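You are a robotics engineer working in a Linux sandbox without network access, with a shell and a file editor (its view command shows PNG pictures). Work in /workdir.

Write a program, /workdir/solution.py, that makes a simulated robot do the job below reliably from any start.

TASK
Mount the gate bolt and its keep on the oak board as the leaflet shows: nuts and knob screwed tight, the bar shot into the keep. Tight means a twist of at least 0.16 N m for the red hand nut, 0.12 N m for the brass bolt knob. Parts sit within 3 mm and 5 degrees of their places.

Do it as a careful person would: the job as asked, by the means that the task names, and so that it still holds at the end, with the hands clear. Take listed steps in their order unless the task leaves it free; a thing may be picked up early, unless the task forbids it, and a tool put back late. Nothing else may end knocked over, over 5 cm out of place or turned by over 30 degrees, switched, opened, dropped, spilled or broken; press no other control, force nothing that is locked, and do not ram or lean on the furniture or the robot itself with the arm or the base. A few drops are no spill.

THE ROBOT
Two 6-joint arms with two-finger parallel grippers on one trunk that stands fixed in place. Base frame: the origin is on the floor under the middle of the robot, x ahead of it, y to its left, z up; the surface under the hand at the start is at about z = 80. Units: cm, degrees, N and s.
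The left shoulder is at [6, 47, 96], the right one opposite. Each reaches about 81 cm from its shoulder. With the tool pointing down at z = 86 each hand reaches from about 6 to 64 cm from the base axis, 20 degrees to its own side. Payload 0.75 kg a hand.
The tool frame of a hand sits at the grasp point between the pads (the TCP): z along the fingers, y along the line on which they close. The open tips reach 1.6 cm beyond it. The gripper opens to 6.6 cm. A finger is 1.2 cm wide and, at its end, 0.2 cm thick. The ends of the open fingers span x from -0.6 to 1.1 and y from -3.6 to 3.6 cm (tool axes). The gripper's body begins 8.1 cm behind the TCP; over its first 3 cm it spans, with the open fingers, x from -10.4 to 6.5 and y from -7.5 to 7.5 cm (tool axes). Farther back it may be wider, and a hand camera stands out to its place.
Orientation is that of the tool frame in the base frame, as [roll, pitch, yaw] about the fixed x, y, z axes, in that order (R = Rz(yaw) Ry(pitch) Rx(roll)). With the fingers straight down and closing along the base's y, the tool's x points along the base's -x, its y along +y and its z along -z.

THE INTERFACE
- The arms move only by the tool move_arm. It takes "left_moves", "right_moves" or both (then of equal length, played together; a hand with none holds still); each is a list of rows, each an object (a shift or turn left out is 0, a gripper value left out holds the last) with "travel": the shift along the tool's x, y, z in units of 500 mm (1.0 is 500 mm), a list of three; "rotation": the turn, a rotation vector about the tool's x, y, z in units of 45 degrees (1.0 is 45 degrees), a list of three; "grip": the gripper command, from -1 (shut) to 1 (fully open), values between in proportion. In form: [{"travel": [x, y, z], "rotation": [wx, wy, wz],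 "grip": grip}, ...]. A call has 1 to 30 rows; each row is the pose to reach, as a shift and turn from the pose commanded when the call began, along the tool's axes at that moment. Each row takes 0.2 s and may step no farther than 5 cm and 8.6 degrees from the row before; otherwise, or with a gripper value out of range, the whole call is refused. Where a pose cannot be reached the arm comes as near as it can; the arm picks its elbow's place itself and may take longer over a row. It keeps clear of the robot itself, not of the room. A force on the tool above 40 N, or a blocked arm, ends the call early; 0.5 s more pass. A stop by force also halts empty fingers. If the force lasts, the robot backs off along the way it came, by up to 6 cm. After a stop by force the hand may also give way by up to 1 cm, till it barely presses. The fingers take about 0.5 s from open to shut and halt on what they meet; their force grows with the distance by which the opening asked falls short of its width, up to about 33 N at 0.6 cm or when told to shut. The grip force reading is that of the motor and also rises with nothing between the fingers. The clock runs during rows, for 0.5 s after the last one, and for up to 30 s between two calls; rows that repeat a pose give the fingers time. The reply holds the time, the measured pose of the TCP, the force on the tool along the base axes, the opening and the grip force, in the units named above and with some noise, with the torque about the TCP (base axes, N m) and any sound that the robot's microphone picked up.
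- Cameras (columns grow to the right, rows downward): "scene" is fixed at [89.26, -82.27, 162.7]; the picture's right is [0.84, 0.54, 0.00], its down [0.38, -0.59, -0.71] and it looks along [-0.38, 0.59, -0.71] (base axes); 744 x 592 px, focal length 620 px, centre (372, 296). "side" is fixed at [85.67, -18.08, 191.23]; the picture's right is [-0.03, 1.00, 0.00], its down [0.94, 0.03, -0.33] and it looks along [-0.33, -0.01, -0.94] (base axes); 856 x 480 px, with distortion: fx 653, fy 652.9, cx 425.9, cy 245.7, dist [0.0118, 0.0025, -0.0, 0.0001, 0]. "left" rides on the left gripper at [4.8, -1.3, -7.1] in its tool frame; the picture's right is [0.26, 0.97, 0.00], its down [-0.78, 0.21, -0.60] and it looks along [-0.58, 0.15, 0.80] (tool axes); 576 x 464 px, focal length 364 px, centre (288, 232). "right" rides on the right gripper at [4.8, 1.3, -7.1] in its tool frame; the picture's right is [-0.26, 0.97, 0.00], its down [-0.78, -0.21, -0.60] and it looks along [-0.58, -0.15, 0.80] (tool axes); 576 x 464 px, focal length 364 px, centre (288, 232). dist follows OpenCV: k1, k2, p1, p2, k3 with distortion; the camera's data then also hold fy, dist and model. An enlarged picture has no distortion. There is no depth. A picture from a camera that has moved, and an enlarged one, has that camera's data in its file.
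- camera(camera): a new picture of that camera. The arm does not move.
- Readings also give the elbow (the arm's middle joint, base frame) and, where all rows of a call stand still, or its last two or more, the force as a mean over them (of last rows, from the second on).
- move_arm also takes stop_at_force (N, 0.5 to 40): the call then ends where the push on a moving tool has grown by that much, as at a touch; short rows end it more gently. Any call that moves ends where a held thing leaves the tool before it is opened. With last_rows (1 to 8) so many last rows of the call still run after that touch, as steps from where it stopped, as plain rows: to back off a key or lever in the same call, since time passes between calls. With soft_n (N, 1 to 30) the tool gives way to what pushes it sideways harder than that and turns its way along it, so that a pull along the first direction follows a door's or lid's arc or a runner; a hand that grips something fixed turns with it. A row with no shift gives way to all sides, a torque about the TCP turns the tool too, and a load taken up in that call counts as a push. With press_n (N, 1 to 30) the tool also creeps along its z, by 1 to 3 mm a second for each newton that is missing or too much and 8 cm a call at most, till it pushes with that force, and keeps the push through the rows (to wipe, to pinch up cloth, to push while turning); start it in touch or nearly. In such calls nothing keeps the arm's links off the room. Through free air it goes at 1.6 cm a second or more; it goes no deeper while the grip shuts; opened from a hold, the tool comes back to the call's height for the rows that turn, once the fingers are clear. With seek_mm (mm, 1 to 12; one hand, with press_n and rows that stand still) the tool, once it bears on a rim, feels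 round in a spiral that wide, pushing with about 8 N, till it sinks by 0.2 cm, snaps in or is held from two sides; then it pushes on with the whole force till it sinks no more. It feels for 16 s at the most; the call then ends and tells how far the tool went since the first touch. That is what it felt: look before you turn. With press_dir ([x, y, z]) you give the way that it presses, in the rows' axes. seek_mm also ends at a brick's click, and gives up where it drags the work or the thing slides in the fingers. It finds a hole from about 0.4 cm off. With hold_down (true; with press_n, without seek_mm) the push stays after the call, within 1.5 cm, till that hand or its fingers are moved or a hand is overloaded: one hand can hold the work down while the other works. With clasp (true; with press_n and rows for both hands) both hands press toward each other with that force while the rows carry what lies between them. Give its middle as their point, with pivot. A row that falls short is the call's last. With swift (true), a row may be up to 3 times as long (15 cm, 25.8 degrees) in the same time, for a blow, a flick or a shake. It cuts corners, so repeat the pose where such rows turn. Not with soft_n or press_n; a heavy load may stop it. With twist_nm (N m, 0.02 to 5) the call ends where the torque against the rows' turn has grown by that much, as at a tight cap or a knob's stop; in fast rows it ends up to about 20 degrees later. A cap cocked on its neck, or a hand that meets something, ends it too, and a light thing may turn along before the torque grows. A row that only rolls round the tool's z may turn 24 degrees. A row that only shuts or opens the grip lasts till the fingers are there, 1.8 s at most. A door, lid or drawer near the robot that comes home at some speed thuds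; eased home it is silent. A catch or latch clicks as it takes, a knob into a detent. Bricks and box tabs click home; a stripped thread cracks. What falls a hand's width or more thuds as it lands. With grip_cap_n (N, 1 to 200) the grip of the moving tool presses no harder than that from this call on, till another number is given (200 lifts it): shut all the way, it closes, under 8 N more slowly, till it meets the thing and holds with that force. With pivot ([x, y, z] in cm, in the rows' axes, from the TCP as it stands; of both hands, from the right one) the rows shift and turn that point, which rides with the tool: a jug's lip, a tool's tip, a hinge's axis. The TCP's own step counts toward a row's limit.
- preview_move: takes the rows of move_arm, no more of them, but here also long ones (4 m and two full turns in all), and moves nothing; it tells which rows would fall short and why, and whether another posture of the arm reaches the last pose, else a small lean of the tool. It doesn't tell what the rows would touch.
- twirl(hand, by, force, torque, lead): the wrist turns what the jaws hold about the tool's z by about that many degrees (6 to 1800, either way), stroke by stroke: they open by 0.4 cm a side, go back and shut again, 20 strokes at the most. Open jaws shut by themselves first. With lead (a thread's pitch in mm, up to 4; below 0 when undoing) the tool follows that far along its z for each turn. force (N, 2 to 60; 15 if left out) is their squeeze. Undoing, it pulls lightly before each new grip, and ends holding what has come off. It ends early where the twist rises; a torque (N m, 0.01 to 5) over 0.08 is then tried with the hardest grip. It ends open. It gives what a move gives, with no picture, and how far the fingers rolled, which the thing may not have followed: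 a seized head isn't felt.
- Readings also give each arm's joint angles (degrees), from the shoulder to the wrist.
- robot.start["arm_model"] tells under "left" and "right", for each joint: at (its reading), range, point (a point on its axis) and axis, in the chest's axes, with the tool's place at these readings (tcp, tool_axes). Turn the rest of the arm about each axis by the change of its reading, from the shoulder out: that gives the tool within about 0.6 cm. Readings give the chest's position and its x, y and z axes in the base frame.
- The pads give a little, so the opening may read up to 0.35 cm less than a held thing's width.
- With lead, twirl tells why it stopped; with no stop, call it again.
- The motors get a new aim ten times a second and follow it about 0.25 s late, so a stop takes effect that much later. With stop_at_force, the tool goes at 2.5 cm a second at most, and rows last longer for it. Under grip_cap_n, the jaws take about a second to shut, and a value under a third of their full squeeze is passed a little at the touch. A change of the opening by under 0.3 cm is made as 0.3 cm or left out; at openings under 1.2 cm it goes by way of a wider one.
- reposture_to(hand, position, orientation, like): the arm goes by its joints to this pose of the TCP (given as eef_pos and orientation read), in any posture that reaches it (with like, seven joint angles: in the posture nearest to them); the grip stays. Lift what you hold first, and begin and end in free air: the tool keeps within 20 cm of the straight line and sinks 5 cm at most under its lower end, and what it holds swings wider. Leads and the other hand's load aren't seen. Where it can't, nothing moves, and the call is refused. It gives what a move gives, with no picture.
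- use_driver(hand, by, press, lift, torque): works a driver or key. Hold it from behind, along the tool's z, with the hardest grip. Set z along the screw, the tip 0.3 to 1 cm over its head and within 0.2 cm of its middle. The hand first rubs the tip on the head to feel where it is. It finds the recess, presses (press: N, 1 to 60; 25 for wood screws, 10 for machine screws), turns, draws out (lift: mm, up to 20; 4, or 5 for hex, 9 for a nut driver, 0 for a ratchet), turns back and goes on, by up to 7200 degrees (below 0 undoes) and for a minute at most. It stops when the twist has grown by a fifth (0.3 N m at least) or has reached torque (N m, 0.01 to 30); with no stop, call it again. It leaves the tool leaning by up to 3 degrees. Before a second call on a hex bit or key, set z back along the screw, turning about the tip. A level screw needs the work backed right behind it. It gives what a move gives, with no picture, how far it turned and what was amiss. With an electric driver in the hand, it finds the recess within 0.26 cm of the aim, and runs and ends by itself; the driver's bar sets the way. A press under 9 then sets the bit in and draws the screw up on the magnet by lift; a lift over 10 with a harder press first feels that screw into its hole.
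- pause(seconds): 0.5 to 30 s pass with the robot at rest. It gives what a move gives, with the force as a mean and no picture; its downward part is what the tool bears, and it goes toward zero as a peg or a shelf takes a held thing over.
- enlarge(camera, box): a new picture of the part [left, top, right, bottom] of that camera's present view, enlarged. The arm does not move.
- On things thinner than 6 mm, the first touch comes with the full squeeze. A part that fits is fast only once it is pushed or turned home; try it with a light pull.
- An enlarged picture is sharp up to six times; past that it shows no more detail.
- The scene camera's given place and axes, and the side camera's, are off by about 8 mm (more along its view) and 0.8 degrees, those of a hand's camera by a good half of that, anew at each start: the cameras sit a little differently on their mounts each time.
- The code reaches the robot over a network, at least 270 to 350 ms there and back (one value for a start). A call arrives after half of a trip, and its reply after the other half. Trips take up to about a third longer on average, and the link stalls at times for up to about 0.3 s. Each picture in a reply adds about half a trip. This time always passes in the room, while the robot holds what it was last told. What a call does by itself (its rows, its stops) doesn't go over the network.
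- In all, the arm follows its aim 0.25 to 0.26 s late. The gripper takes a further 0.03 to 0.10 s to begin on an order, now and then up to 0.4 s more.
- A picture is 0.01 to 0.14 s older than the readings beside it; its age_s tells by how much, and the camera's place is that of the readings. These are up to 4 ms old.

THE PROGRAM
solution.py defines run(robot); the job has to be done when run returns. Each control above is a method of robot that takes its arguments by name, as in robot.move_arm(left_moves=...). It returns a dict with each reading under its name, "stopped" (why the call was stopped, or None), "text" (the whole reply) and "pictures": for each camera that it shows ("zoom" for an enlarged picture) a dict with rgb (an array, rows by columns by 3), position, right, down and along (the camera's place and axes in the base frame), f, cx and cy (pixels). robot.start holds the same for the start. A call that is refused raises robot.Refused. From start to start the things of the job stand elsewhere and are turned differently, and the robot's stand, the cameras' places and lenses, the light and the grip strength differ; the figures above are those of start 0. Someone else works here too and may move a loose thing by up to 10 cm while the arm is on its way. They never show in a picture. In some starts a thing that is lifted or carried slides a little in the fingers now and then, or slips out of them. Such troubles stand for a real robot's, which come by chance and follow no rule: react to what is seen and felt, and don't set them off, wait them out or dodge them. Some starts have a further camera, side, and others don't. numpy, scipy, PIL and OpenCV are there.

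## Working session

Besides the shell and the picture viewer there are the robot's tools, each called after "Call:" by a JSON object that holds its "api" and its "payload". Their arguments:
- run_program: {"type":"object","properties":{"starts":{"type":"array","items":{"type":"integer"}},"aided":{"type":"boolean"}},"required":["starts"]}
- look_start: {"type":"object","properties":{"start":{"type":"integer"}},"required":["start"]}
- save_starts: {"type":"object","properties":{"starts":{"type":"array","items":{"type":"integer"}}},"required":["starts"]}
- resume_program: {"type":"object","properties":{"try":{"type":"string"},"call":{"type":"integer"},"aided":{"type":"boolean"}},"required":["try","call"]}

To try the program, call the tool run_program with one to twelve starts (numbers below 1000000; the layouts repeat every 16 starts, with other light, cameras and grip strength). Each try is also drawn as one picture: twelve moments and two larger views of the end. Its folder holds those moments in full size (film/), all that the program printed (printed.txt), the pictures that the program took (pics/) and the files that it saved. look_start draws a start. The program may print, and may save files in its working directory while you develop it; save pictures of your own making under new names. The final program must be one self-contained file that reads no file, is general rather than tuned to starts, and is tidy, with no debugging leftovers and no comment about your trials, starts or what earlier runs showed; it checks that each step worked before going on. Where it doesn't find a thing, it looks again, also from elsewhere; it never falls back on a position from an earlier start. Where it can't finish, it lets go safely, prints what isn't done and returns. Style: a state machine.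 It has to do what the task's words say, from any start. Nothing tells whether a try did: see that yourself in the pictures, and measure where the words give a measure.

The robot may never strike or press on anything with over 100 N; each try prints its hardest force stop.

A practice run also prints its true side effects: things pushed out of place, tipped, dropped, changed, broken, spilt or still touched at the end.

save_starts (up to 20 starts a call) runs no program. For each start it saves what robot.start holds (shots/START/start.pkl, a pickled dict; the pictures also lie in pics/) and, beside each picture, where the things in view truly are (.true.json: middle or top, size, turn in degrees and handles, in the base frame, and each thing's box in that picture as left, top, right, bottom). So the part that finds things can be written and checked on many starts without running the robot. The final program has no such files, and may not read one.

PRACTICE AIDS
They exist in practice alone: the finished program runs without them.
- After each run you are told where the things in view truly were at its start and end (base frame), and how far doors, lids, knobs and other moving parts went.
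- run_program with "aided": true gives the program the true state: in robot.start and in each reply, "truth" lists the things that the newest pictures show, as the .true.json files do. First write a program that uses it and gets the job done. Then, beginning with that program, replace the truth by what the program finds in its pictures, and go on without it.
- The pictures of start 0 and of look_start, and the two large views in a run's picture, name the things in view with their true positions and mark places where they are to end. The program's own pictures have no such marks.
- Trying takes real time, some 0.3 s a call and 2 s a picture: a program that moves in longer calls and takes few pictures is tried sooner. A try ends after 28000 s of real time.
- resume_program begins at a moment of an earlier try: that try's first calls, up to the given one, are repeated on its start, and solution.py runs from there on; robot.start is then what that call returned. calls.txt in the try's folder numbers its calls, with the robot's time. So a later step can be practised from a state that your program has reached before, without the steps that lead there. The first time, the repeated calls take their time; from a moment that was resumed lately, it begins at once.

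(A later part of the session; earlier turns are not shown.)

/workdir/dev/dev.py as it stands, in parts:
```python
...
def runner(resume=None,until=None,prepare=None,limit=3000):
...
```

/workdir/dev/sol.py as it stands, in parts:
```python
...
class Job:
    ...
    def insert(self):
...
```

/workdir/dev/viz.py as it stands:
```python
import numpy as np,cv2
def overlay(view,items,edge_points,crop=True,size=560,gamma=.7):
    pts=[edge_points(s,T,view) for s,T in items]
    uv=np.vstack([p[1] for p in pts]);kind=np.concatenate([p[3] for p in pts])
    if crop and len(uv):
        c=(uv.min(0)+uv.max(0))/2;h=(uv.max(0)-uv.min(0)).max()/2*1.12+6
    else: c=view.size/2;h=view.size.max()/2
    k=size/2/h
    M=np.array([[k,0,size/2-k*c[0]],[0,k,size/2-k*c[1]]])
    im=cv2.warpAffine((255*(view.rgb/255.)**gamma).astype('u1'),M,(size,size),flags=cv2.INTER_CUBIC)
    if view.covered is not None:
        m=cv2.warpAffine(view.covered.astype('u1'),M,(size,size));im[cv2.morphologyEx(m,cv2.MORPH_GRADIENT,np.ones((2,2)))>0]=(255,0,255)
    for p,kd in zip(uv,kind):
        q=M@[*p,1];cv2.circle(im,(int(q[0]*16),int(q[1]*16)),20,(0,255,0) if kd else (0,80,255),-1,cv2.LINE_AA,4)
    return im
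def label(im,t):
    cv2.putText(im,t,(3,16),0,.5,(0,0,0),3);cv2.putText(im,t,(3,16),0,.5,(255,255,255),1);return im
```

View /tmp/a.png

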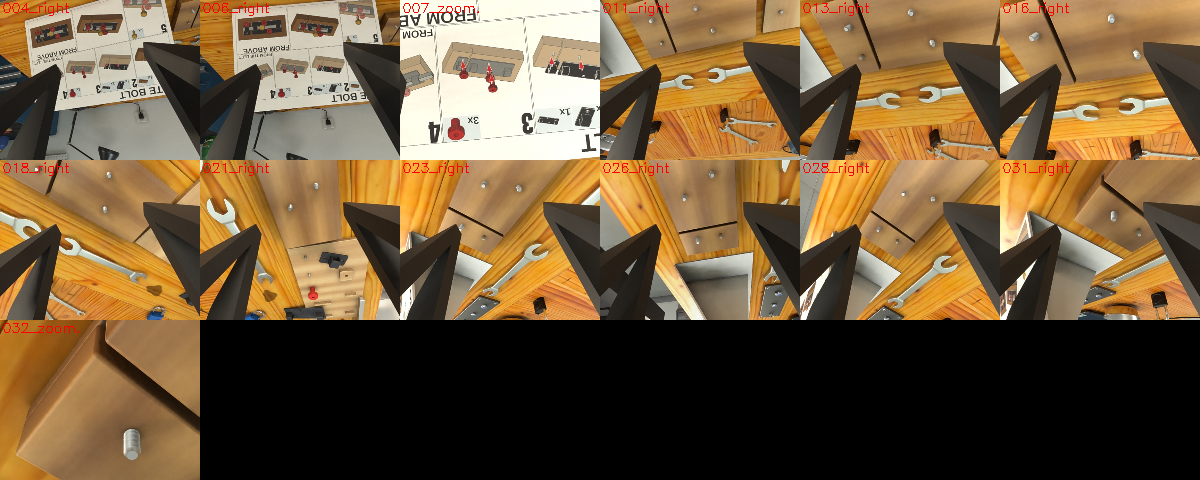

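```bash
cd /workdir; ls; wc -l dev/src/*.py dev/sol.py; cat solution.py | head -50; ls runs | tail -20
```

```text
dev
pics
runs
shots
solution.py
start0
   152 dev/src/10_geo.py
   347 dev/src/20_shape.py
   275 dev/src/30_arm.py
    89 dev/src/40_calib.py
   324 dev/src/50_find.py
   344 dev/src/60_plan.py
   227 dev/src/70_hands.py
   405 dev/src/80_job.py
  2163 dev/sol.py
  4326 total
import sys;sys.path.insert(0,'/workdir/dev')
from dev import *
def run(robot):
    G.f=open('trace.txt','w')
    B=Bench();H=Hands(robot,B);a=H.arms[0]
    o=[t for t in robot.start['truth'] if 'oak' in t['name']][0]
    B.oak=Thing(OAK,shift(*o['centre'][:2],83.5)@turn(-90*Z));H.park(H.arms[1]);out=[]
    c=np.array(o['centre'])
    for dx,dy,z,yaw in ((-2,0,96,0),(-3,4,93,0),(-3,-5,93,10),(0,-2,97,90),(0,3,95,-90),(3,0,96,170),(2,-5,93,150),(-2,-1,99,45),(-2,0,99,-45)):
        try:H.travel(a,pointing_down((c[0]+dx,c[1]+dy,z),yaw))
        except Setback:continue
        a.jaws(6.6)
        V=[a.look()]+[a.look(apply(B.oak.T,P),1.5) for P in ([[-4,-3,0],[0,3,0]],[[4,-3,0],[8,3,0]])]
        out.append([(cv2.imencode('.png',x.rgb)[1],x.T,x.f,x.c,np.packbits(x.covered)) for x in V])
    pickle.dump((B.oak.T,out),open('board.pkl','wb'))
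021_start32
022_start32
022_start39
023_start32
023_start33
023_start37
023_start39
024_start32
024_start33
024_start37
024_start39
025_start32
025_start33
025_start37
025_start39
026_start33
027_start32
028_start32
029_start32
029_start38
```

```bash
cd /workdir; cat dev/src/80_job.py
```

```text
# ---------------------------------------------------------------- the job

class State(Enum):
    CALIBRATE = auto()
    SURVEY = auto()
    PLAN = auto()
    PICK = auto()
    RELAY = auto()
    HAND_OVER = auto()
    SEAT = auto()
    CHECK = auto()
    SCREW = auto()
    TIGHTEN = auto()
    INSERT = auto()
    SHOOT = auto()
    INSPECT = auto()
    RECOVER = auto()
    GIVE_UP = auto()
    DONE = auto()


def around(xy, radius, heights):
    return np.array([[xy[0] + x, xy[1] + y, z] for x in (-radius, radius) for y in (-radius, radius) for z in heights])


class Job:
    """Each state is a method of the same name that returns the next state."""

    SETBACKS = 7  # allowed for each step
    RUNNING_GRIP = 22.0

    def __init__(self, robot):
        self.bench = Bench()
        self.hands = Hands(robot, self.bench)
        self.state, self.todo, self.step = State.CALIBRATE, list(STEPS), STEPS[0]
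        self.arm = self.choice = None
        self.surveys = self.setbacks = self.plans = self.strokes = self.inspections = 0

    def advance(self):
        try:
            self.state = getattr(self, self.state.name.lower())()
        except Setback as setback:
            print(f"{self.step.name}, {self.state.name.lower()}: {setback}")
            self.setbacks += 1
            self.state = State.RECOVER if self.setbacks <= self.SETBACKS else State.GIVE_UP

    def planner(self, step=None):
        return Planner(self.bench, self.hands.arms, step or self.step)

    def finish_step(self):
        print(f"{self.step.name}: done")
        self.todo.remove(self.step)
        self.setbacks = self.plans = self.strokes = 0
        return State.PLAN

    def marks(self):
        """Points on the oak board that show where the present part has to go."""
        kind, place = self.step.kind, self.step.place
        if kind is BAR:
            return around((REAR_GUIDE + 0.5, 0), 1.0, (SHEET, GUIDE_TOP))
        if kind is KNOB:
            return around(self.bench.mounted["bar"].T[:2, 3], 0.6, [BAR_Z + 0.65])
        studs = {PLATE: STUDS[:2], KEEP: [STUDS[2], (KEEP_X, 2)], NUT: [place[:2, 3]]}[kind]
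        return np.vstack([around(xy, 0.35, (SHEET, STUD_TOP)) for xy in studs])

    def calibrate(self):
        return self.survey(calibrate=True)

    def survey(self, calibrate=False):
        calibrate = calibrate or any(arm.mount is arm.given_mount for arm in self.hands.arms)
        self.surveys += 1
        views, matches = self.hands.look_round(self.surveys - 1, calibrate)
        if matches < 40:
            raise Setback("too little of the table is seen to check the arms against")
        missed = self.bench.survey(views, [step.kind for step in self.todo if step.name not in self.bench.mounted])
        if OAK in missed:
            raise Setback("the oak board is not found")
        return State.PLAN

    def plan(self):
        if not self.todo:
            return State.INSPECT
        self.step, self.plans = self.todo[0], self.plans + 1
        if self.plans > 12:
            self.plans = 0
            raise Setback("no headway")
        if self.step.name in self.bench.mounted:
            return State.SHOOT if self.step.kind is BAR else State.SCREW
        things = [thing for thing in self.bench.loose if thing.kind is self.step.kind]
        self.choice = self.planner().fetch(things)
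        if not self.choice:
            raise Setback(f"the {self.step.kind.name} is {'out of reach' if things else 'not found'}")
        self.arm = self.choice.arm
        return State.PICK

    def pick(self):
        arm, pick, thing, kind = self.arm, self.choice, self.choice.thing, self.step.kind
        self.hands.park(self.hands.other(arm))
        self.hands.travel(arm, thing.T @ pick.T @ shift(0, 0, -HOVER))
        view, planned = arm.look(thing.corners, 2.5), thing.T @ pick.T
        ground = shift(*thing.middle[:2], max(TABLE, thing.corners[:, 2].min() - 0.4))
        T, share = identify(kind, [thing.T] + [ground @ rest for rest in kind.rests if kind is NUT], [view])
        if share < 0.85 * kind.sure:
            raise Setback(f"the {kind.name} is not where it was")
        thing.T = levelled(kind, alike(kind, T, thing.T))
        change = difference(thing.T @ pick.T @ shift(PAD), planned @ shift(PAD))
        if np.linalg.norm(change[:3]) > 1.2 or np.linalg.norm(change[3:]) > 7:
            return State.PLAN
        arm.jaws(pick.grip.opening)
        self.hands.grasp(arm, thing, pick, view, lying=True)
        self.bench.loose.remove(thing)
        arm.slide_to(shift(0, 0, HOVER / 2) @ arm.T, 0.8)
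        self.hands.sight_held(arm)
        if pick.spot is not None:
            return State.RELAY
        return State.HAND_OVER if pick.grip.use == GIVE else State.INSERT if kind is BAR else State.SEAT

    def relay(self):
        self.hands.set_down(self.arm, self.choice.spot)
        return State.PLAN

    def hand_over(self):
        giver, taker, kind = self.arm, self.hands.other(self.arm), self.step.kind
        _, meeting = self.planner().meeting(giver, inv(giver.held.T), giver.grip.opening)
        if not meeting:
            raise Setback("the hands cannot meet")
        place, take = meeting
        self.hands.travel(giver, place @ inv(giver.held.T))
        self.hands.sight_held(giver)
        thing = Thing(kind, giver.load)
        self.hands.travel(taker, thing.T @ take.T @ shift(0, 0, -HOVER))
        view = taker.look(thing.corners, 2.0)
        T, share = examine(kind, thing.T, [view])
        if share < 0.7 * kind.sure:
            raise Setback(f"the {kind.name} is not seen in the other hand")
        thing.T = alike(kind, T, thing.T)
        if kind is BAR and hole_depth(thing.T, [view]) < UNSEEN:
            raise Setback("the bar's hole is on another face")
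        taker.jaws(take.grip.opening)
        self.hands.grasp(taker, thing, take, view, lying=False)
        self.hands.let_go(giver, 1.8, HOVER)
        self.hands.park(giver)
        self.hands.sight_held(taker)
        self.arm = taker
        return State.INSERT if kind is BAR else State.SEAT

    def place_of(self, step):
        """Where a part belongs on the oak board, as the parts under it really lie."""
        return shift(*self.bench.mounted["bar"].T[:2, 3], step.place[2, 3]) if step.kind is KNOB else step.place

    def arc(self, arm):
        first, last = self.planner().arc(arm, GRIPS[self.step.kind][0])
        if first - last < 30:
            raise Setback("there is no room to turn the hand")
        return first, last

    def seat(self):
        arm, step, bench, hands = self.arm, self.step, self.bench, self.hands
        if step.thread:
            first, last = self.arc(arm)
            spin = turn((first - angle_about(Z, GRIPS[step.kind][0].T[:3, 0], inv(arm.held.T)[:3, 0]) - 3) * Z)
        else:
            spin = self.planner().mounting(arm, inv(arm.held.T), arm.grip.opening)[1]
        for _ in range(4):
            T = bench.oak.T @ self.place_of(step) @ spin @ inv(arm.held.T)
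            hands.travel(arm, hands.vantage(arm, T, apply(bench.oak.T, self.marks())))
            views = hands.sight_oak(arm, self.marks())
            if step.kind is KNOB:
                bench.refit("bar", views, (0.3, 0.05, 0.01, 0.01, 0.01, 0.2), CLOSE_SPANS)
            hands.sight_marks(views, self.marks())
            arm.slide_to(bench.oak.T @ self.place_of(step) @ shift(0, 0, step.entry + 1.1) @ spin @ inv(arm.held.T))
            hands.sight_held(arm)
            hands.sight_marks([hands.cover_load(arm, arm.look(apply(bench.oak.T, self.marks())))], self.marks())
            goal = bench.oak.T @ self.place_of(step) @ spin
            sunk = hands.lower(arm, goal, step.entry, step.entry - step.thread if step.thread else 0.5)
            if step.thread and angle(arm.load[:3, 2], Z) < 5:
                T = pose(swing(arm.load[:3, 2], Z) @ arm.load[:3, :3], arm.load[:3, 3])
                hands.wind(arm, T, first - last - 8, 0.25 if sunk else 0.45)
            if sunk and not step.thread or hands.is_fast(arm):
                break
        else:
            raise Setback(f"the {step.kind.name} does not go on")
        if step.thread:
            bench.mounted[step.name] = Thing(step.kind, self.place_of(step) @ shift(0, 0, step.thread - PITCH))
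            arm.held = None
            return State.SCREW
        arm.slide_to(shift(0, 0, -0.15) @ goal @ inv(arm.held.T), 0.3, learn=False)
        if step.kind is PLATE:
            self.make_room(arm)
        hands.let_go(arm, 1.0)
        return State.CHECK

    def check(self):
        """Looks whether the plate or the keep lies flat on its studs."""
        step, bench = self.step, self.bench
        part = bench.mounted[step.name] = Thing(step.kind, step.place)
        try:
            views = self.hands.sight_oak(self.arm, part.corners, step.name)
            self.hands.sight_marks(views, self.marks(), step.name)
            share = bench.refit(step.name, views, (0.3, 0.3, 0.5, 3, 3, 2), CLOSE_SPANS)
        finally:
            del bench.mounted[step.name]
        off = difference(part.T, step.place)
        if share < 0.8 * step.kind.sure or np.linalg.norm(off[:3]) > 0.45 or np.linalg.norm(off[3:]) > 5:
            raise Setback(f"the {step.kind.name} does not lie in its place")
        bench.mounted[step.name] = Thing(step.kind, step.place)
        return self.finish_step()

    def make_room(self, arm):
        """Draws the oak board a little away from the leaflet if a hand could hardly turn the keep's nut there."""
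        oak, was = self.bench.oak, self.bench.oak.T
        for distance in (0, 1.5, 2.0, 2.5):
            oak.T = was @ shift(-distance, 0, 0)
            first, last = self.planner(STEPS[4]).arc(self.hands.arms[0], GRIPS[NUT][0])
            if first - last >= 150:
                break
        if distance:
            arm.slide_to(shift(oak.T[:3, 3] - was[:3, 3]) @ arm.T, 0.3, learn=False)

    def regrip(self, spin, force):
        """Takes hold of the part that is being screwed, at that spin of the hand; returns the part's pose."""
        arm, step, bench, hands, grip = self.arm, self.step, self.bench, self.hands, GRIPS[self.step.kind][0]
        part = bench.mounted[step.name]

        def place():
            return bench.oak.T @ shift(part.T[:3, 3]) @ turn(spin * Z)

        far = np.linalg.norm(arm.miss(place() @ grip.T, PAD)[:3]) > 1.5
        arm.held = None
        arm.jaws(grip.opening)
        if far:
            hands.travel(arm, place() @ grip.T @ shift(0, 0, -3))
        else:
            arm.roll(arm.joints_for(place() @ grip.T)[5] - arm.q[5])
        views = hands.sight_oak(arm, part.corners, step.name)
        if bench.refit(step.name, views, (0.1, 0.1, 0.3, 0.5, 0.5, 0.01), CLOSE_SPANS[1:]) < 0.8 * step.kind.sure:
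            del bench.mounted[step.name]
            raise Setback(f"the {step.kind.name} is not on its thread")
        hands.close_in(arm, place() @ grip.T, grip, force)
        return place()

    def screw(self):
        step = self.step
        if self.arm.opening:
            arcs = [(self.planner().arc(arm, GRIPS[step.kind][0]), arm) for arm in self.hands.arms]
            self.arm = max(arcs, key=lambda found: found[0][0] - found[0][1] + 60 * (found[1] is self.arm))[1]
            self.hands.park(self.hands.other(self.arm))
        first, last = self.arc(self.arm)
        T = self.regrip(first, self.RUNNING_GRIP)
        self.strokes += (first - last) / 360
        if self.strokes > step.thread / PITCH + 5:
            self.strokes = 0
            raise Setback(f"the {step.kind.name} does not get tight")
        tight = self.hands.wind(self.arm, T, first - last - 5, 0.15)
        part = self.bench.mounted[step.name]
        part.T = shift(0, 0, 0 if tight else -PITCH * (first - last) / 360) @ part.T
        return State.TIGHTEN if tight else State.SCREW

    def tighten(self):
        step, arm = self.step, self.arm
        first, last = self.arc(arm)
        T, turned = self.regrip(first, 200), 0
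        while arm.twist < step.torque:
            turned += 2.5 if arm.twist > 0.06 else 5
            if turned > min(45, first - last):
                return State.SCREW
            arm.follow([arm.joints_for(T @ shift(0, 0, -0.35) @ turn(-turned * Z) @ GRIPS[step.kind][0].T)], False)
        height = self.bench.mounted[step.name].T[2, 3] - step.place[2, 3]
        self.hands.let_go(arm)
        if height > 0.3:
            raise Setback(f"the {step.kind.name} is tight but stands {height:.1f} cm too high")
        return self.finish_step()

    def channel(self, x, lift=0.06):
        """The bar's pose in the guides with its middle at x on the oak board."""
        return self.bench.on_oak("bolt plate").T @ shift(x - PLATE_X, 0, BAR_Z + lift)

    def bar_x(self, arm):
        return (inv(self.bench.oak.T) @ arm.load)[0, 3]

    def feed(self, arm, gate):
        """Takes the held bar's nose into a guide; if it pushes the board along instead, it is aimed otherwise."""
        for tilt in (0 * Y, -Y, Y, Z, -Z, -2 * Y, 2 * Z, -2 * Z):
            arm.slide_to(self.channel(gate - 0.9) @ inv(arm.held.T), 0.5)
            self.hands.sight_oak(arm, self.marks(), "bar", 0.2)
            if gate == GATES[0]:
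                self.hands.sight_held(arm)
            T, along = self.channel(gate - 0.5) @ turn(tilt) @ inv(arm.held.T), self.bench.oak.T[:3, 0]
            arm.settle(T, apply(arm.held.T, 8.5 * X) if gate == GATES[0] else PAD, along, 0.05, 0.25)
            arm.slide_to(shift(1.5 * along) @ T, 0.2, learn=False)
            self.hands.sight_oak(arm, self.marks(), "bar", 0.2)
            if self.bar_x(arm) > gate + 0.5:
                return
        arm.slide_to(self.channel(gate - 1.5) @ inv(arm.held.T), 0.5)
        raise Setback("the bar does not go into the guide")

    def push(self, arm):
        """Slides the held bar on as far as the hand can go with it."""
        end = self.planner().farthest(arm, inv(arm.held.T), arm.grip.width, self.bar_x(arm))
        for gate in GATES[GATES + 0.5 > self.bar_x(arm)]:
            if end < gate + 0.9:
                end = min(end, gate - 0.5)
                break
            self.feed(arm, gate)
        if end > self.bar_x(arm) + 0.2:
            arm.slide_to(self.channel(end) @ inv(arm.held.T), 0.4, learn=False)

    def insert(self):
        arm, bench, hands = self.arm, self.bench, self.hands
        hands.travel(arm, shift(0, 0, 2.5) @ self.channel(BAR_START - 0.5) @ inv(arm.held.T))
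        hands.sight_oak(arm, self.marks(), least=0.25)
        hands.sight_held(arm)
        self.push(arm)
        if self.bar_x(arm) < BAR_BALANCED - 2:
            arm.slide_to(self.channel(BAR_START - 0.5) @ inv(arm.held.T), 0.5)
            raise Setback("the hand cannot take the bar far enough")
        bench.mounted["bar"] = Thing(BAR, shift(self.bar_x(arm), 0, BAR_Z))
        hands.let_go(arm)
        return State.SHOOT

    def sight_bar(self, arm):
        bar = self.bench.mounted["bar"]
        views = self.hands.sight_oak(arm, apply(bar.T, [[-8.5, 0, 0], [1, 0, 0]]), "bar")
        if self.bench.refit("bar", views, (0.5, 0.1, 0.1, 0.1, 2, 1), (0.8,) + CLOSE_SPANS) < 0.8 * BAR.sure:
            del self.bench.mounted["bar"]
            raise Setback("the bar is not in the guides")
        return bar.T[0, 3]

    def shoot(self):
        bench, hands, bar = self.bench, self.hands, self.bench.mounted["bar"]
        self.strokes += 1
        if self.strokes > 7:
            self.strokes = 0
            raise Setback("the bar does not go home")
        x = bar.T[0, 3]
        pick = self.planner().pushing(BAR_ENDS, x) if x < BAR_X - 3.5 else None
        pick = pick or self.planner().pushing(BAR_NUDGES, x)
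        if not pick:
            raise Setback("the bar's end is out of reach")
        arm, grip = pick.arm, pick.grip
        self.arm = arm
        hands.park(hands.other(arm))
        hands.travel(arm, bench.on_oak("bar").T @ grip.T @ shift(0, 0, -3.5))
        if self.sight_bar(arm) < BAR_X - 0.12:
            T = bench.on_oak("bar").T
            arm.jaws(grip.opening)
            if grip.width:
                hands.close_in(arm, T @ grip.T, grip)
                arm.held, arm.grip = Thing(BAR, inv(arm.T) @ T), grip
                self.push(arm)
                bar.T = shift(self.bar_x(arm), 0, BAR_Z)
                hands.let_go(arm)
            else:
                P = placed(grip.T, hand_balls(0.0, arm.sign, FINE))
                slack = -8.5 - P[np.abs(P[:, 2]) < 0.55, 0].max()
                arm.slide_to(T @ shift(slack - 0.5, 0, 0) @ grip.T, 0.8)
                arm.settle(T @ shift(slack - 0.4, 0, 0) @ grip.T, PAD, T[:3, 0], 0.08)
                arm.slide_to(self.channel(min(BAR_X, max(bar.T[0, 3], GATES[2]) + 1.8) + slack, 0) @ grip.T, 0.25)
                bar.T = shift((inv(bench.oak.T) @ arm.T @ inv(grip.T))[0, 3] - slack, 0, BAR_Z)
                arm.slide_to(shift(-0.5 * T[:3, 0]) @ arm.T)
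                arm.jaws(arm.WIDEST)
                hands.back_off(arm, 3.5)
            self.sight_bar(arm)
        return self.finish_step() if bar.T[0, 3] > BAR_X - 0.18 else State.SHOOT

    def inspect(self):
        for arm in self.hands.arms:
            self.hands.park(arm)
        return State.DONE

    def free_hands(self):
        """Gets both hands clear of the work, and sets down what they hold."""
        for arm in self.hands.arms:
            holding = arm.held and self.step.name not in self.bench.mounted and arm.width > 0.5
            if not holding:
                self.hands.let_go(arm, 1.0 * (arm.opening < 0.1), 4.0 * (arm.T[2, 3] < TABLE + 20))
        for arm in self.hands.arms:
            if arm.held:
                self.hands.park(self.hands.other(arm))
                arm.slide_to(shift(0, 0, 2) @ arm.T)
                thing, grip = Thing(arm.held.kind, arm.load), replace(arm.grip, T=inv(arm.held.T))
                pick = self.planner().relay(thing, [Pick(arm, thing, np.eye(4), grip)], self.hands.room(arm), False)[1]
                self.hands.set_down(arm, pick.spot)

    def recover(self):
        self.free_hands()
        return State.SURVEY

    def give_up(self):
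        try:
            self.free_hands()
            for arm in self.hands.arms:
                self.hands.park(arm)
        except Setback as setback:
            print(f"could not clear the hands: {setback}")
        print("not done:", ", ".join(step.name for step in self.todo))
        return State.DONE


def run(robot):
    job = Job(robot)
    while job.state is not State.DONE:
        job.advance()
```

```bash
cd /workdir; cat > solution.py <<'E'
import sys;sys.path.insert(0,'/workdir/dev')
from dev import *
run=runner(until=lambda job:job.setbacks>=2, limit=2600)
E
cat dev/dev.py; cat dev/src/70_hands.py
```

```text
"""development wrapper: trace, overlays, snapshots"""
import sys,os,pickle,time,traceback,io
sys.path.insert(0,'/workdir/dev')
import cv2;cv2.setNumThreads(1)
import sol,numpy as np
from sol import *
from viz import overlay,label
np.set_printoptions(precision=2,suppress=True,linewidth=200)
class G:n=0;clock=0;job=None;truth=None;fits=[];f=None;ov=0
def log(*a):G.f.write(f'[{G.n} {G.clock:.0f}s] '+' '.join(str(x) for x in a)+'\n');G.f.flush()
class Rob:
    def __init__(s,robot):s.robot=robot;s.start=robot.start;s.Refused=robot.Refused;s.calls=open('moves.txt','w')
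    def __getattr__(s,name):
        def call(**kw):
            try:r=getattr(s.robot,name)(**kw)
            except s.Refused as e:log('REFUSED',e);raise
            G.n+=1;G.clock=r.get('clock',G.clock)
            if r.get('truth'):G.truth=r['truth']
            if r.get('stopped'):log('STOP',r['stopped'])
            if name=='move_arm':
                sd='left' if 'left_moves' in kw else 'right';t=r['text']
                s.calls.write(f"{G.n} {G.clock} {sd[0]} rows{len(kw[sd+'_moves'])} p{r[sd+'_eef_pos']} F{r[sd+'_ft_force']} M{r[sd+'_moment']} w{r[sd+'_grip_width']} f{r[sd+'_finger_force']}\n");s.calls.flush()
                for l in t.split('\n'):
                    if any(w in l.lower() for w in('sound','heard','thud','crack','click','short','itself')):log('TEXT',l[:200])
            return r
        return call
REG={}
for k in (OAK,TRAY,LEAFLET,PLATE,KEEP,BAR,NUT,KNOB):REG['k'+k.name]=k
for s in STEPS:REG['s'+s.name]=s
def snap(job):
    ids={id(v):k for k,v in REG.items()}
    class P(pickle.Pickler):
        def persistent_id(s,o):
            if isinstance(o,Rob):return 'robot'
            if isinstance(o,np.ndarray) and o.ndim==3 and o.dtype=='u1':return 'rgb'
            return ids.get(id(o))
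    for a in job.hands.arms:a.reply={k:v for k,v in a.reply.items() if k not in('pictures','truth')}
    import gzip
    with gzip.open(f'snap/{G.n}.pkl.gz','wb',1) as f:P(f).dump(job)
def unsnap(path,robot):
    import gzip
    class U(pickle.Unpickler):
        def persistent_load(s,k):return robot if k=='robot' else None if k=='rgb' else REG[k]
    return U(gzip.open(path,'rb')).load()
FIT=sol.fit
def fit_(sights,T,*a,**k):
    r=FIT(sights,T,*a,**k)
    if G.fits is not None:G.fits.append((sights,r,T))
    return r
sol.fit=fit_
def show(name,best=False):
    if not G.fits:return ''
    sights,(T,share),T0=max(G.fits,key=lambda f:f[1][1]) if best else G.fits[-1]
    try:
        im=np.hstack([overlay(v,[(s,T)],edge_points,crop=False,size=480) for s,v in sights[-2:]])
        cv2.imwrite(f'ov/{G.n:04d}_{name}.jpg',label(im,f'{G.n} {name} {share:.2f}')[...,::-1],[1,82])
    except Exception as e:log('ov fail',e)
    d=inv(T0)@T
    return f'share {share:.2f} d{d[:3,3]} {rotvec(d[:3,:3])}'
def wrap(owner,name,after,fits=False):
    f=getattr(owner,name)
    def g(*a,**k):
        if fits:G.fits=[]
        r='FAIL'
        try:r=f(*a,**k);return r
        finally:
            try:log(name,after(a,k,r))
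            except Exception as e:log(name,'log fail',repr(e))
            if fits:G.fits=None
    setattr(owner,name,g)
def brief(T):return f'{T[:3,3]} z{T[:3,2]} yaw{angle_about(Z,X,T[:3,0]):.1f}'
SO=Hands.sight_oak
def sight_oak_(h,arm,points,but=None,**k):
    T0=h.bench.oak.T;v=SO(h,arm,points,but,**k)
    if G.job.state not in(State.SCREW,) or G.job.strokes<1:
        os.makedirs('dump',exist_ok=True)
        pickle.dump(dict(T0=T0,T=h.bench.oak.T,points=points,but=but,state=G.job.state.name,step=G.job.step.name,mounted={n:(t.kind.name,t.T) for n,t in h.bench.mounted.items()},
            views=[(cv2.imencode('.jpg',x.rgb,[1,96])[1],x.T,x.f,x.c,np.packbits(x.covered)) for x in v]),open(f'dump/{G.n}.pkl','wb'))
    return v
Hands.sight_oak=sight_oak_
wrap(Hands,'is_fast',lambda a,k,r:f'{r}')
wrap(Arm,'realign',lambda a,k,r:f'{a[0].astray} lead {a[0].aim-a[0].read}')
wrap(Job,'feed',lambda a,k,r:f'{r} gate {a[2]:.2f} x {a[0].bar_x(a[1]):.2f}')
wrap(Hands,'sight_oak',lambda a,k,r:show('oak',True)+' '+brief(a[0].bench.oak.T),True)
wrap(Hands,'sight_marks',lambda a,k,r:show('marks'),True)
wrap(Hands,'sight_held',lambda a,k,r:show('held',True)+f' w{a[1].width} nominal {a[1].held.T[:3,3]}',True)
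wrap(Hands,'grasp',lambda a,k,r:show('grasp')+f' w{a[1].width}',True)
wrap(Bench,'refit',lambda a,k,r:a[1]+' '+show('refit')+' '+brief(a[0].mounted[a[1]].T),True)
wrap(Hands,'close_in',lambda a,k,r:f'miss {a[1].miss(a[2],PAD)} w{a[1].width}')
wrap(Hands,'wind',lambda a,k,r:f'{r} {a[3]:.0f} twist {a[1].twist:.3f} q5 {a[1].q[5]:.0f}')
wrap(Hands,'lower',lambda a,k,r:f'{r} part-goal {difference(a[1].T@a[1].held.T,a[2])} entry {a[3]}')
wrap(Hands,'travel',lambda a,k,r:f'{a[1].side} to {a[2][:3,3]} lean {angle(a[2][:3,2],-Z):.0f} miss {a[1].miss(a[2])[:3]} q {a[1].q.round()}')
wrap(Arm,'settle',lambda a,k,r:f'{r}' if r=='FAIL' else f'{r:.3f} miss {a[0].miss(a[1],a[2])}')
wrap(Planner,'fetch',lambda a,k,r:r and f'{r.arm.side} {r.grip.use} cost {r.cost:.1f} thing {brief(r.thing.T)} spot {None if r.spot is None else r.spot[:3,3]}')
def bench_log(a,k,r):
    B=a[0];return f'missed {[m.name for m in r]} oak {B.oak and brief(B.oak.T)} '+' '.join(f'\n      {t.kind.name} {brief(t.T)}' for t in B.loose)
wrap(Bench,'survey',bench_log)
wrap(sol,'measure_joints',lambda a,k,r:f'{r} {[x.offsets for x in a[0]]}')
FOL=Arm.follow
def follow_(a,path,learn=True,**k):
    q0=a.q;r=FOL(a,path,learn,**k)
    with open('lead.txt','a') as f:f.write(' '.join(f'{x:.4f}' for x in np.r_[G.n,a.sign,learn and not r,a.held.kind.weight if a.held else 0,a.aim-a.read,a.heading,path[-1]-q0,path[-1]-a.q,a.chain.slopes(a.q)[2],a.q,len(path)])+'\n')
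    return r
Arm.follow=follow_
IDF=sol.identify
def identify_(kind,poses,views):
    if len(views)>1:return IDF(kind,poses,views)
    T,share=IDF(kind,poses,views);G.fits=[([(kind.shape,views[0])],(T,share),poses[0])];log('identify',kind.name,show('first'));G.fits=None;return T,share
sol.identify=identify_
def runner(resume=None,until=None,prepare=None,limit=3000):
    def run(robot):
        G.f=open('trace.txt','w');G.fits=None;os.makedirs('snap',exist_ok=True);os.makedirs('ov',exist_ok=True);R=Rob(robot)
        if resume:G.n=resume[1];job=unsnap(f'/workdir/runs/{resume[0]}/snap/{resume[1]}.pkl.gz',R)
        else:job=Job(R)
        G.job=job
        for a in job.hands.arms:
            if resume:a.astray=True
        if prepare:prepare(job,R)
        P=print
        def pr(*a):
            log('PRINT',*a)
            if not str(a[0]).endswith(': done'):P(f'[{G.n}]',*a)
        sol.print=pr
        try:
            while job.state is not State.DONE and G.clock<limit:
                if until and until(job):break
                log('=====',job.state.name,job.step.name,f'cpu {time.process_time():.0f}')
                if G.n and job.state not in(State.SCREW,):snap(job)
                job.advance()
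        except Exception:log(traceback.format_exc());P(traceback.format_exc()[-700:])
        P(f'end {G.clock:.0f}s todo {len(job.todo)}')
    return run


# ---------------------------------------------------------------- handling

# Where each hand looks from: x, y to its own side, z, yaw to its own side, lean.
OUTLOOKS = [(17, 24, 112, 0, 0), (18, 4, 111, -10, 0), (31, 2, 107, -20, 0), (30, 12, 107, 55, 0), (40, 8, 105, 0, 12),
            (42, 22, 110, 0, 8), (30, 18, 111, 0, 0), (40, 35, 110, 0, 8), (26, 36, 112, 20, 0)]
CLOSE_SPANS = 0.5, 0.35, 0.25, 0.16, 0.1


class Hands:
    """Both arms at work over the bench."""

    def __init__(self, robot, bench):
        self.bench, self.arms = bench, [Arm(robot, side) for side in ("right", "left")]

    def other(self, arm):
        return self.arms[1 - self.arms.index(arm)]

    def room(self, arm, but=None, clutter=()):
        other = self.other(arm)
        held = Thing(other.held.kind, other.load).boxes if other.held else []
        return Room([*self.bench.boxes(but), *held, *clutter], other.bulk(other.q, other.width))

    def travel(self, arm, T):
        """Swings the arm to a pose, rising on the way as far as it takes to clear all things."""
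        if arm.astray:
            arm.realign()
        room, t = self.room(arm, clutter=self.bench.clutter()), np.linspace(0, 1, 25)[:, None]
        line = arm.q + t * (arm.joints_for(T) - arm.q)
        hump = np.sin(np.pi / 2 * np.minimum(1, 4 * np.minimum(t, 1 - t))) * [0, -1, 0, 0, 1, 0]
        P = arm.held.corners if arm.held else PAD[None]
        load = np.vstack([np.c_[P.mean(0) + k * (P - P.mean(0)), np.zeros(len(P))] for k in (1, 0.6, 0.2)])
        way = t[:, 0] * (np.linalg.norm(T[:3, 3] - arm.T[:3, 3]) + np.ptp(line[:, 5]) / 8)
        routes = []
        for rise in (0, 3, 6, 10, 15, 22):
            route = np.clip(line + rise * hump, arm.chain.low + 0.5, arm.chain.high - 0.5)
            gaps = np.array([room.gaps(np.vstack([arm.bulk(q, arm.width), placed(arm.chain.forward(q), load)])).min()
                             for q in route])
            needed = np.minimum(2.5, np.minimum(gaps[0] + 0.3 * way, gaps[-1] + 0.3 * way[::-1]) - 0.3)
            routes.append(((needed - gaps).max(), route))
            if routes[-1][0] <= 0:
                break
        path = arm.paced(min(routes, key=lambda r: r[0])[1], 2.4 if arm.held else 3.2)
        arm.follow(path + path[-1:])

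    def park(self, arm):
        T = pointing_down((15, 30 * arm.sign, 113))
        if np.linalg.norm(arm.miss(T)) > 8:
            self.travel(arm, T)

    def look_round(self, variation, calibrate=False):
        """Pictures of the whole bench from both hands; each variation looks from other places."""
        views, k = [], variation % 4
        for arm in self.arms:
            self.park(arm)
        for arm in self.arms:
            if arm.opening < arm.WIDEST:
                arm.jaws(arm.WIDEST)
            for i, (x, y, z, yaw, lean) in enumerate(OUTLOOKS[:9 if arm.sign > 0 or variation else 7]):
                y, z, yaw = y + (0, 3, 1, 5)[k], z - (0, 1, 4, 2)[k], yaw + (0, 20, -20, 40)[k]
                self.travel(arm, pose(rot(-lean * Y), (x, y * arm.sign, z)) @ pointing_down((0, 0, 0), yaw * arm.sign))
                if calibrate and i >= 2 and arm.mount is arm.given_mount:
                    measure_mount(arm)
                views.append(arm.look())
            self.park(arm)
        for view in views:
            view.arm.mask_fingers(view)
        return views, min(measure_joints(self.arms, views))

    def cover_load(self, arm, view):
        for part in arm.held.boxes if arm.held else []:
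            signs = ROD_CORNERS if arm.held.kind in ROUND else BOX_CORNERS
            view.cover(corners([part], view.T @ inv(arm.mount), signs), 0.008 * view.f)
        return view

    def vantage(self, arm, T, points, heights=(3, 5)):
        """A pose near T from which the camera sees these points past the fingers and what they hold."""
        room, lens, options = self.room(arm), arm.lens, []
        across = unit(T[:3, 1] * [1, 1, 0])
        for x, y, z in itertools.product((0, -2.5, 2.5, 5), (0, -4, 4, -7, 7), heights):
            A = shift(x * np.cross(across, -Z) + y * across + z * Z) @ T
            lens.T, lens.width = A @ arm.mount, arm.width
            arm.mask_fingers(lens)
            hidden = 1 - self.cover_load(arm, lens).shows(points).mean()
            options.append((10 * hidden + 0.3 * np.linalg.norm([x, y, z]), A))
        return cheapest([cost for cost, _ in options], lambda i: (
            options[i][0] + 0.3 * strain(arm, options[i][1], arm.width, room, 0.0), options[i][1]))[1]

    def sight_oak(self, arm, points, but=None, least=0.4):
        """Measures the oak board's pose, most exactly near these points on it; returns the pictures.
        Its height and its level are changed only as far as the pictures plainly show them."""
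        oak = self.bench.oak
        views = [self.cover_load(arm, view) for view in (arm.look(), arm.look(apply(oak.T, points), 1.5))]
        sights, frame = [(self.bench.assembly(but), view) for view in views], shift(np.mean(points, 0))
        level = pose(swing(oak.T[:3, 2], Z) @ oak.T[:3, :3], apply(oak.T, frame[:3, 3])) @ inv(frame)
        firm, loose = (1, 1, 0.01, 0.06, 0.06, 3), (1, 1, 0.3, 0.6, 0.6, 3)
        fits = [fit(sights, oak.T, sigma, spans, level, frame)
                for sigma in (firm, loose) for spans in (CLOSE_SPANS, (1.2, 0.8) + CLOSE_SPANS)]
        T, share = surest(fits[:2] + [(T, share - 0.04) for T, share in fits[2:]])
        if share < least:
            raise Setback("the oak board is not where it was")
        oak.T = T
        return views

    def sight_marks(self, views, marks, but=None):
        """Shifts the oak board's pose until what lies close to these marks is where the pictures show it."""
        oak, sights = self.bench.oak, [(self.bench.assembly(but, marks), view) for view in views]
        T, share = fit(sights, oak.T, (0.12, 0.12, 0.01, 0.01, 0.01, 0.8), CLOSE_SPANS[1:] + (0.07,),
                       frame=shift(np.mean(marks, 0)))
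        if share > 0.4:
            oak.T = T

    def sight_held(self, arm):
        """Measures how the part sits in the fingers."""
        held = arm.held
        if abs(arm.width - arm.grip.width + 0.12) > 0.33:
            raise Setback(f"the {arm.side} hand has no proper hold on the {held.kind.name}")
        view = arm.look(apply(arm.T, held.corners))
        view.T, frame = arm.mount, inv(held.T) @ shift(PAD)
        shape = held.kind.detailed if arm.grip.use == MOUNT else held.kind.shape
        sigma = 0.4, 0.08, 0.3, 4 if arm.grip.width > 5 else 1.5, 6, 1.5

        def from_slip(x=0, z=0, tilt=0):
            return fit([(shape, view)], shift(PAD + [x, 0, z]) @ turn(tilt * Y) @ shift(-PAD) @ held.T, sigma,
                       CLOSE_SPANS, frame=frame)

        T, share = from_slip()
        if share < held.kind.sure:
            T, share = surest([(T, share)] + [from_slip(*slip) for slip in
                                              itertools.product((-0.6, 0, 0.6), (0, 0.5), (-14, 0, 14))])
        if share < 0.7 * held.kind.sure:
            raise Setback(f"the {held.kind.name} is not seen in the {arm.side} hand")
        held.T = T
        return view

    def close_in(self, arm, T, grip, force=200):
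        """Brings the open fingers the last short way to the pose T and shuts them."""
        near = T @ shift(0, 0, -0.8)
        if np.linalg.norm(arm.miss(T, PAD)[:3]) > 1.2:
            arm.slide_to(near, 0.8)
            arm.settle(near, PAD, T[:3, 2], 0.08, 0.4)
        arm.slide_to(T, 0.4, learn=False)
        if np.linalg.norm(arm.miss(T, PAD)[:3]) > 0.12:
            arm.trim(T, PAD, T[:3, 2], 0.05)
        arm.jaws(0, force)
        if abs(arm.width - grip.width + 0.12) > 0.33:
            raise Setback(f"the {arm.side} hand closed to {arm.width:.1f} cm, not on {grip.width:.1f} cm")

    def grasp(self, arm, thing, pick, view, lying):
        """Takes a part of which a first picture has been taken from behind the grip."""
        kind = thing.kind
        arm.slide_to(thing.T @ pick.T @ shift(0, 0, -2.5))
        views = [view, arm.look(thing.corners)]
        T, share = fit([(kind.shape, v) for v in views], thing.T, 0.5 * np.array(kind.sigma), CLOSE_SPANS)
        if share < 0.75 * kind.sure:
            raise Setback(f"the {kind.name} is not where it was")
        thing.T = levelled(kind, alike(kind, T, thing.T)) if lying else alike(kind, T, thing.T)
        target = thing.T @ pick.T
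        self.close_in(arm, target, pick.grip)
        arm.held, arm.grip = Thing(kind, gripped(kind, inv(arm.T) @ thing.T)), pick.grip

    def let_go(self, arm, gap=1.4, back=4.0):
        arm.held = None
        arm.jaws(arm.width + gap)
        self.back_off(arm, back)

    def back_off(self, arm, back):
        """Draws the hand back along the fingers, as far as the arm reaches."""
        for share in (1, 0.6, 0.3):
            T = arm.T @ shift(0, 0, -back * share)
            if arm.chain.solve(T, 1.0) is not None:
                return arm.slide_to(T)

    def set_down(self, arm, spot):
        """Puts the held part down loose; returns it as it then lies."""
        self.travel(arm, shift(0, 0, 3) @ spot @ inv(arm.held.T))
        self.sight_held(arm)
        thing, T = Thing(arm.held.kind, spot), spot @ inv(arm.held.T)
        arm.slide_to(shift(0, 0, 0.6) @ T)
        for depth in (0.25, 0.55):
            arm.slide_to(shift(0, 0, -depth) @ T, 0.3, learn=False)
            if arm.miss(shift(0, 0, -depth) @ T, PAD)[2] < -0.2:
                break
        thing.T = levelled(thing.kind, arm.load)
        self.bench.loose.append(thing)
        self.let_go(arm)

    def lower(self, arm, goal, entry, depth):
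        """Lowers the held part over its goal till it is that deep past the entry; true if it is seen to get there.
        If it bears on the rim, it feels round in a spiral."""
        def at(height, aside=0j):
            return shift(aside.real, aside.imag, height) @ goal @ inv(arm.held.T)

        def sunk():
            self.sight_held(arm)
            return arm.load[2, 3] - goal[2, 3] < entry - 0.4 * depth

        arm.slide_to(at(entry + 0.35), 0.8)
        arm.settle(at(entry + 0.27), arm.held.T[:3, 3], within=0.04, slack=0.15)
        arm.slide_to(at(entry - depth - 0.25), 0.2, learn=False)
        if sunk():
            return True
        if angle(arm.load[:3, 2], Z) > 5:
            return False
        turns = np.linspace(0, 3, 27)
        spiral = 0.28 * np.minimum(turns / 2.5, (3 - turns) / 0.5) * np.exp(2j * np.pi * turns)
        heights = entry - np.interp(turns, (0, 2.5, 3), (0.2, 0.35, depth + 0.25))
        arm.follow([arm.joints_for(at(*step)) for step in zip(heights, spiral)], False)
        return sunk()

    def is_fast(self, arm):
        """Tries the held part with a light pull; if it comes away, it is left lifted."""
        rest = arm.T
        arm.slide_to(shift(0, 0, 0.8) @ rest, 0.25, learn=False)
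        fast = arm.T[2, 3] - rest[2, 3] < 0.45
        arm.slide_to(rest if fast else shift(0, 0, 1.6) @ rest, 0.4, learn=False)
        return fast

    def wind(self, arm, T, degrees, press):
        """Turns a gripped part, now at T, clockwise by that much; true if it met its seat on the way."""
        G, angles = inv(T) @ arm.T, np.linspace(2, degrees, int(degrees / 8) + 2)
        for leg in np.array_split(angles, len(angles) // 31 + 1):
            path = [arm.joints_for(T @ shift(0, 0, -press - PITCH * a / 360) @ turn(-a * Z) @ G) for a in leg]
            if arm.follow(path, False, twist_nm=0.07) or arm.twist > 0.13:
                return True
        return False
```

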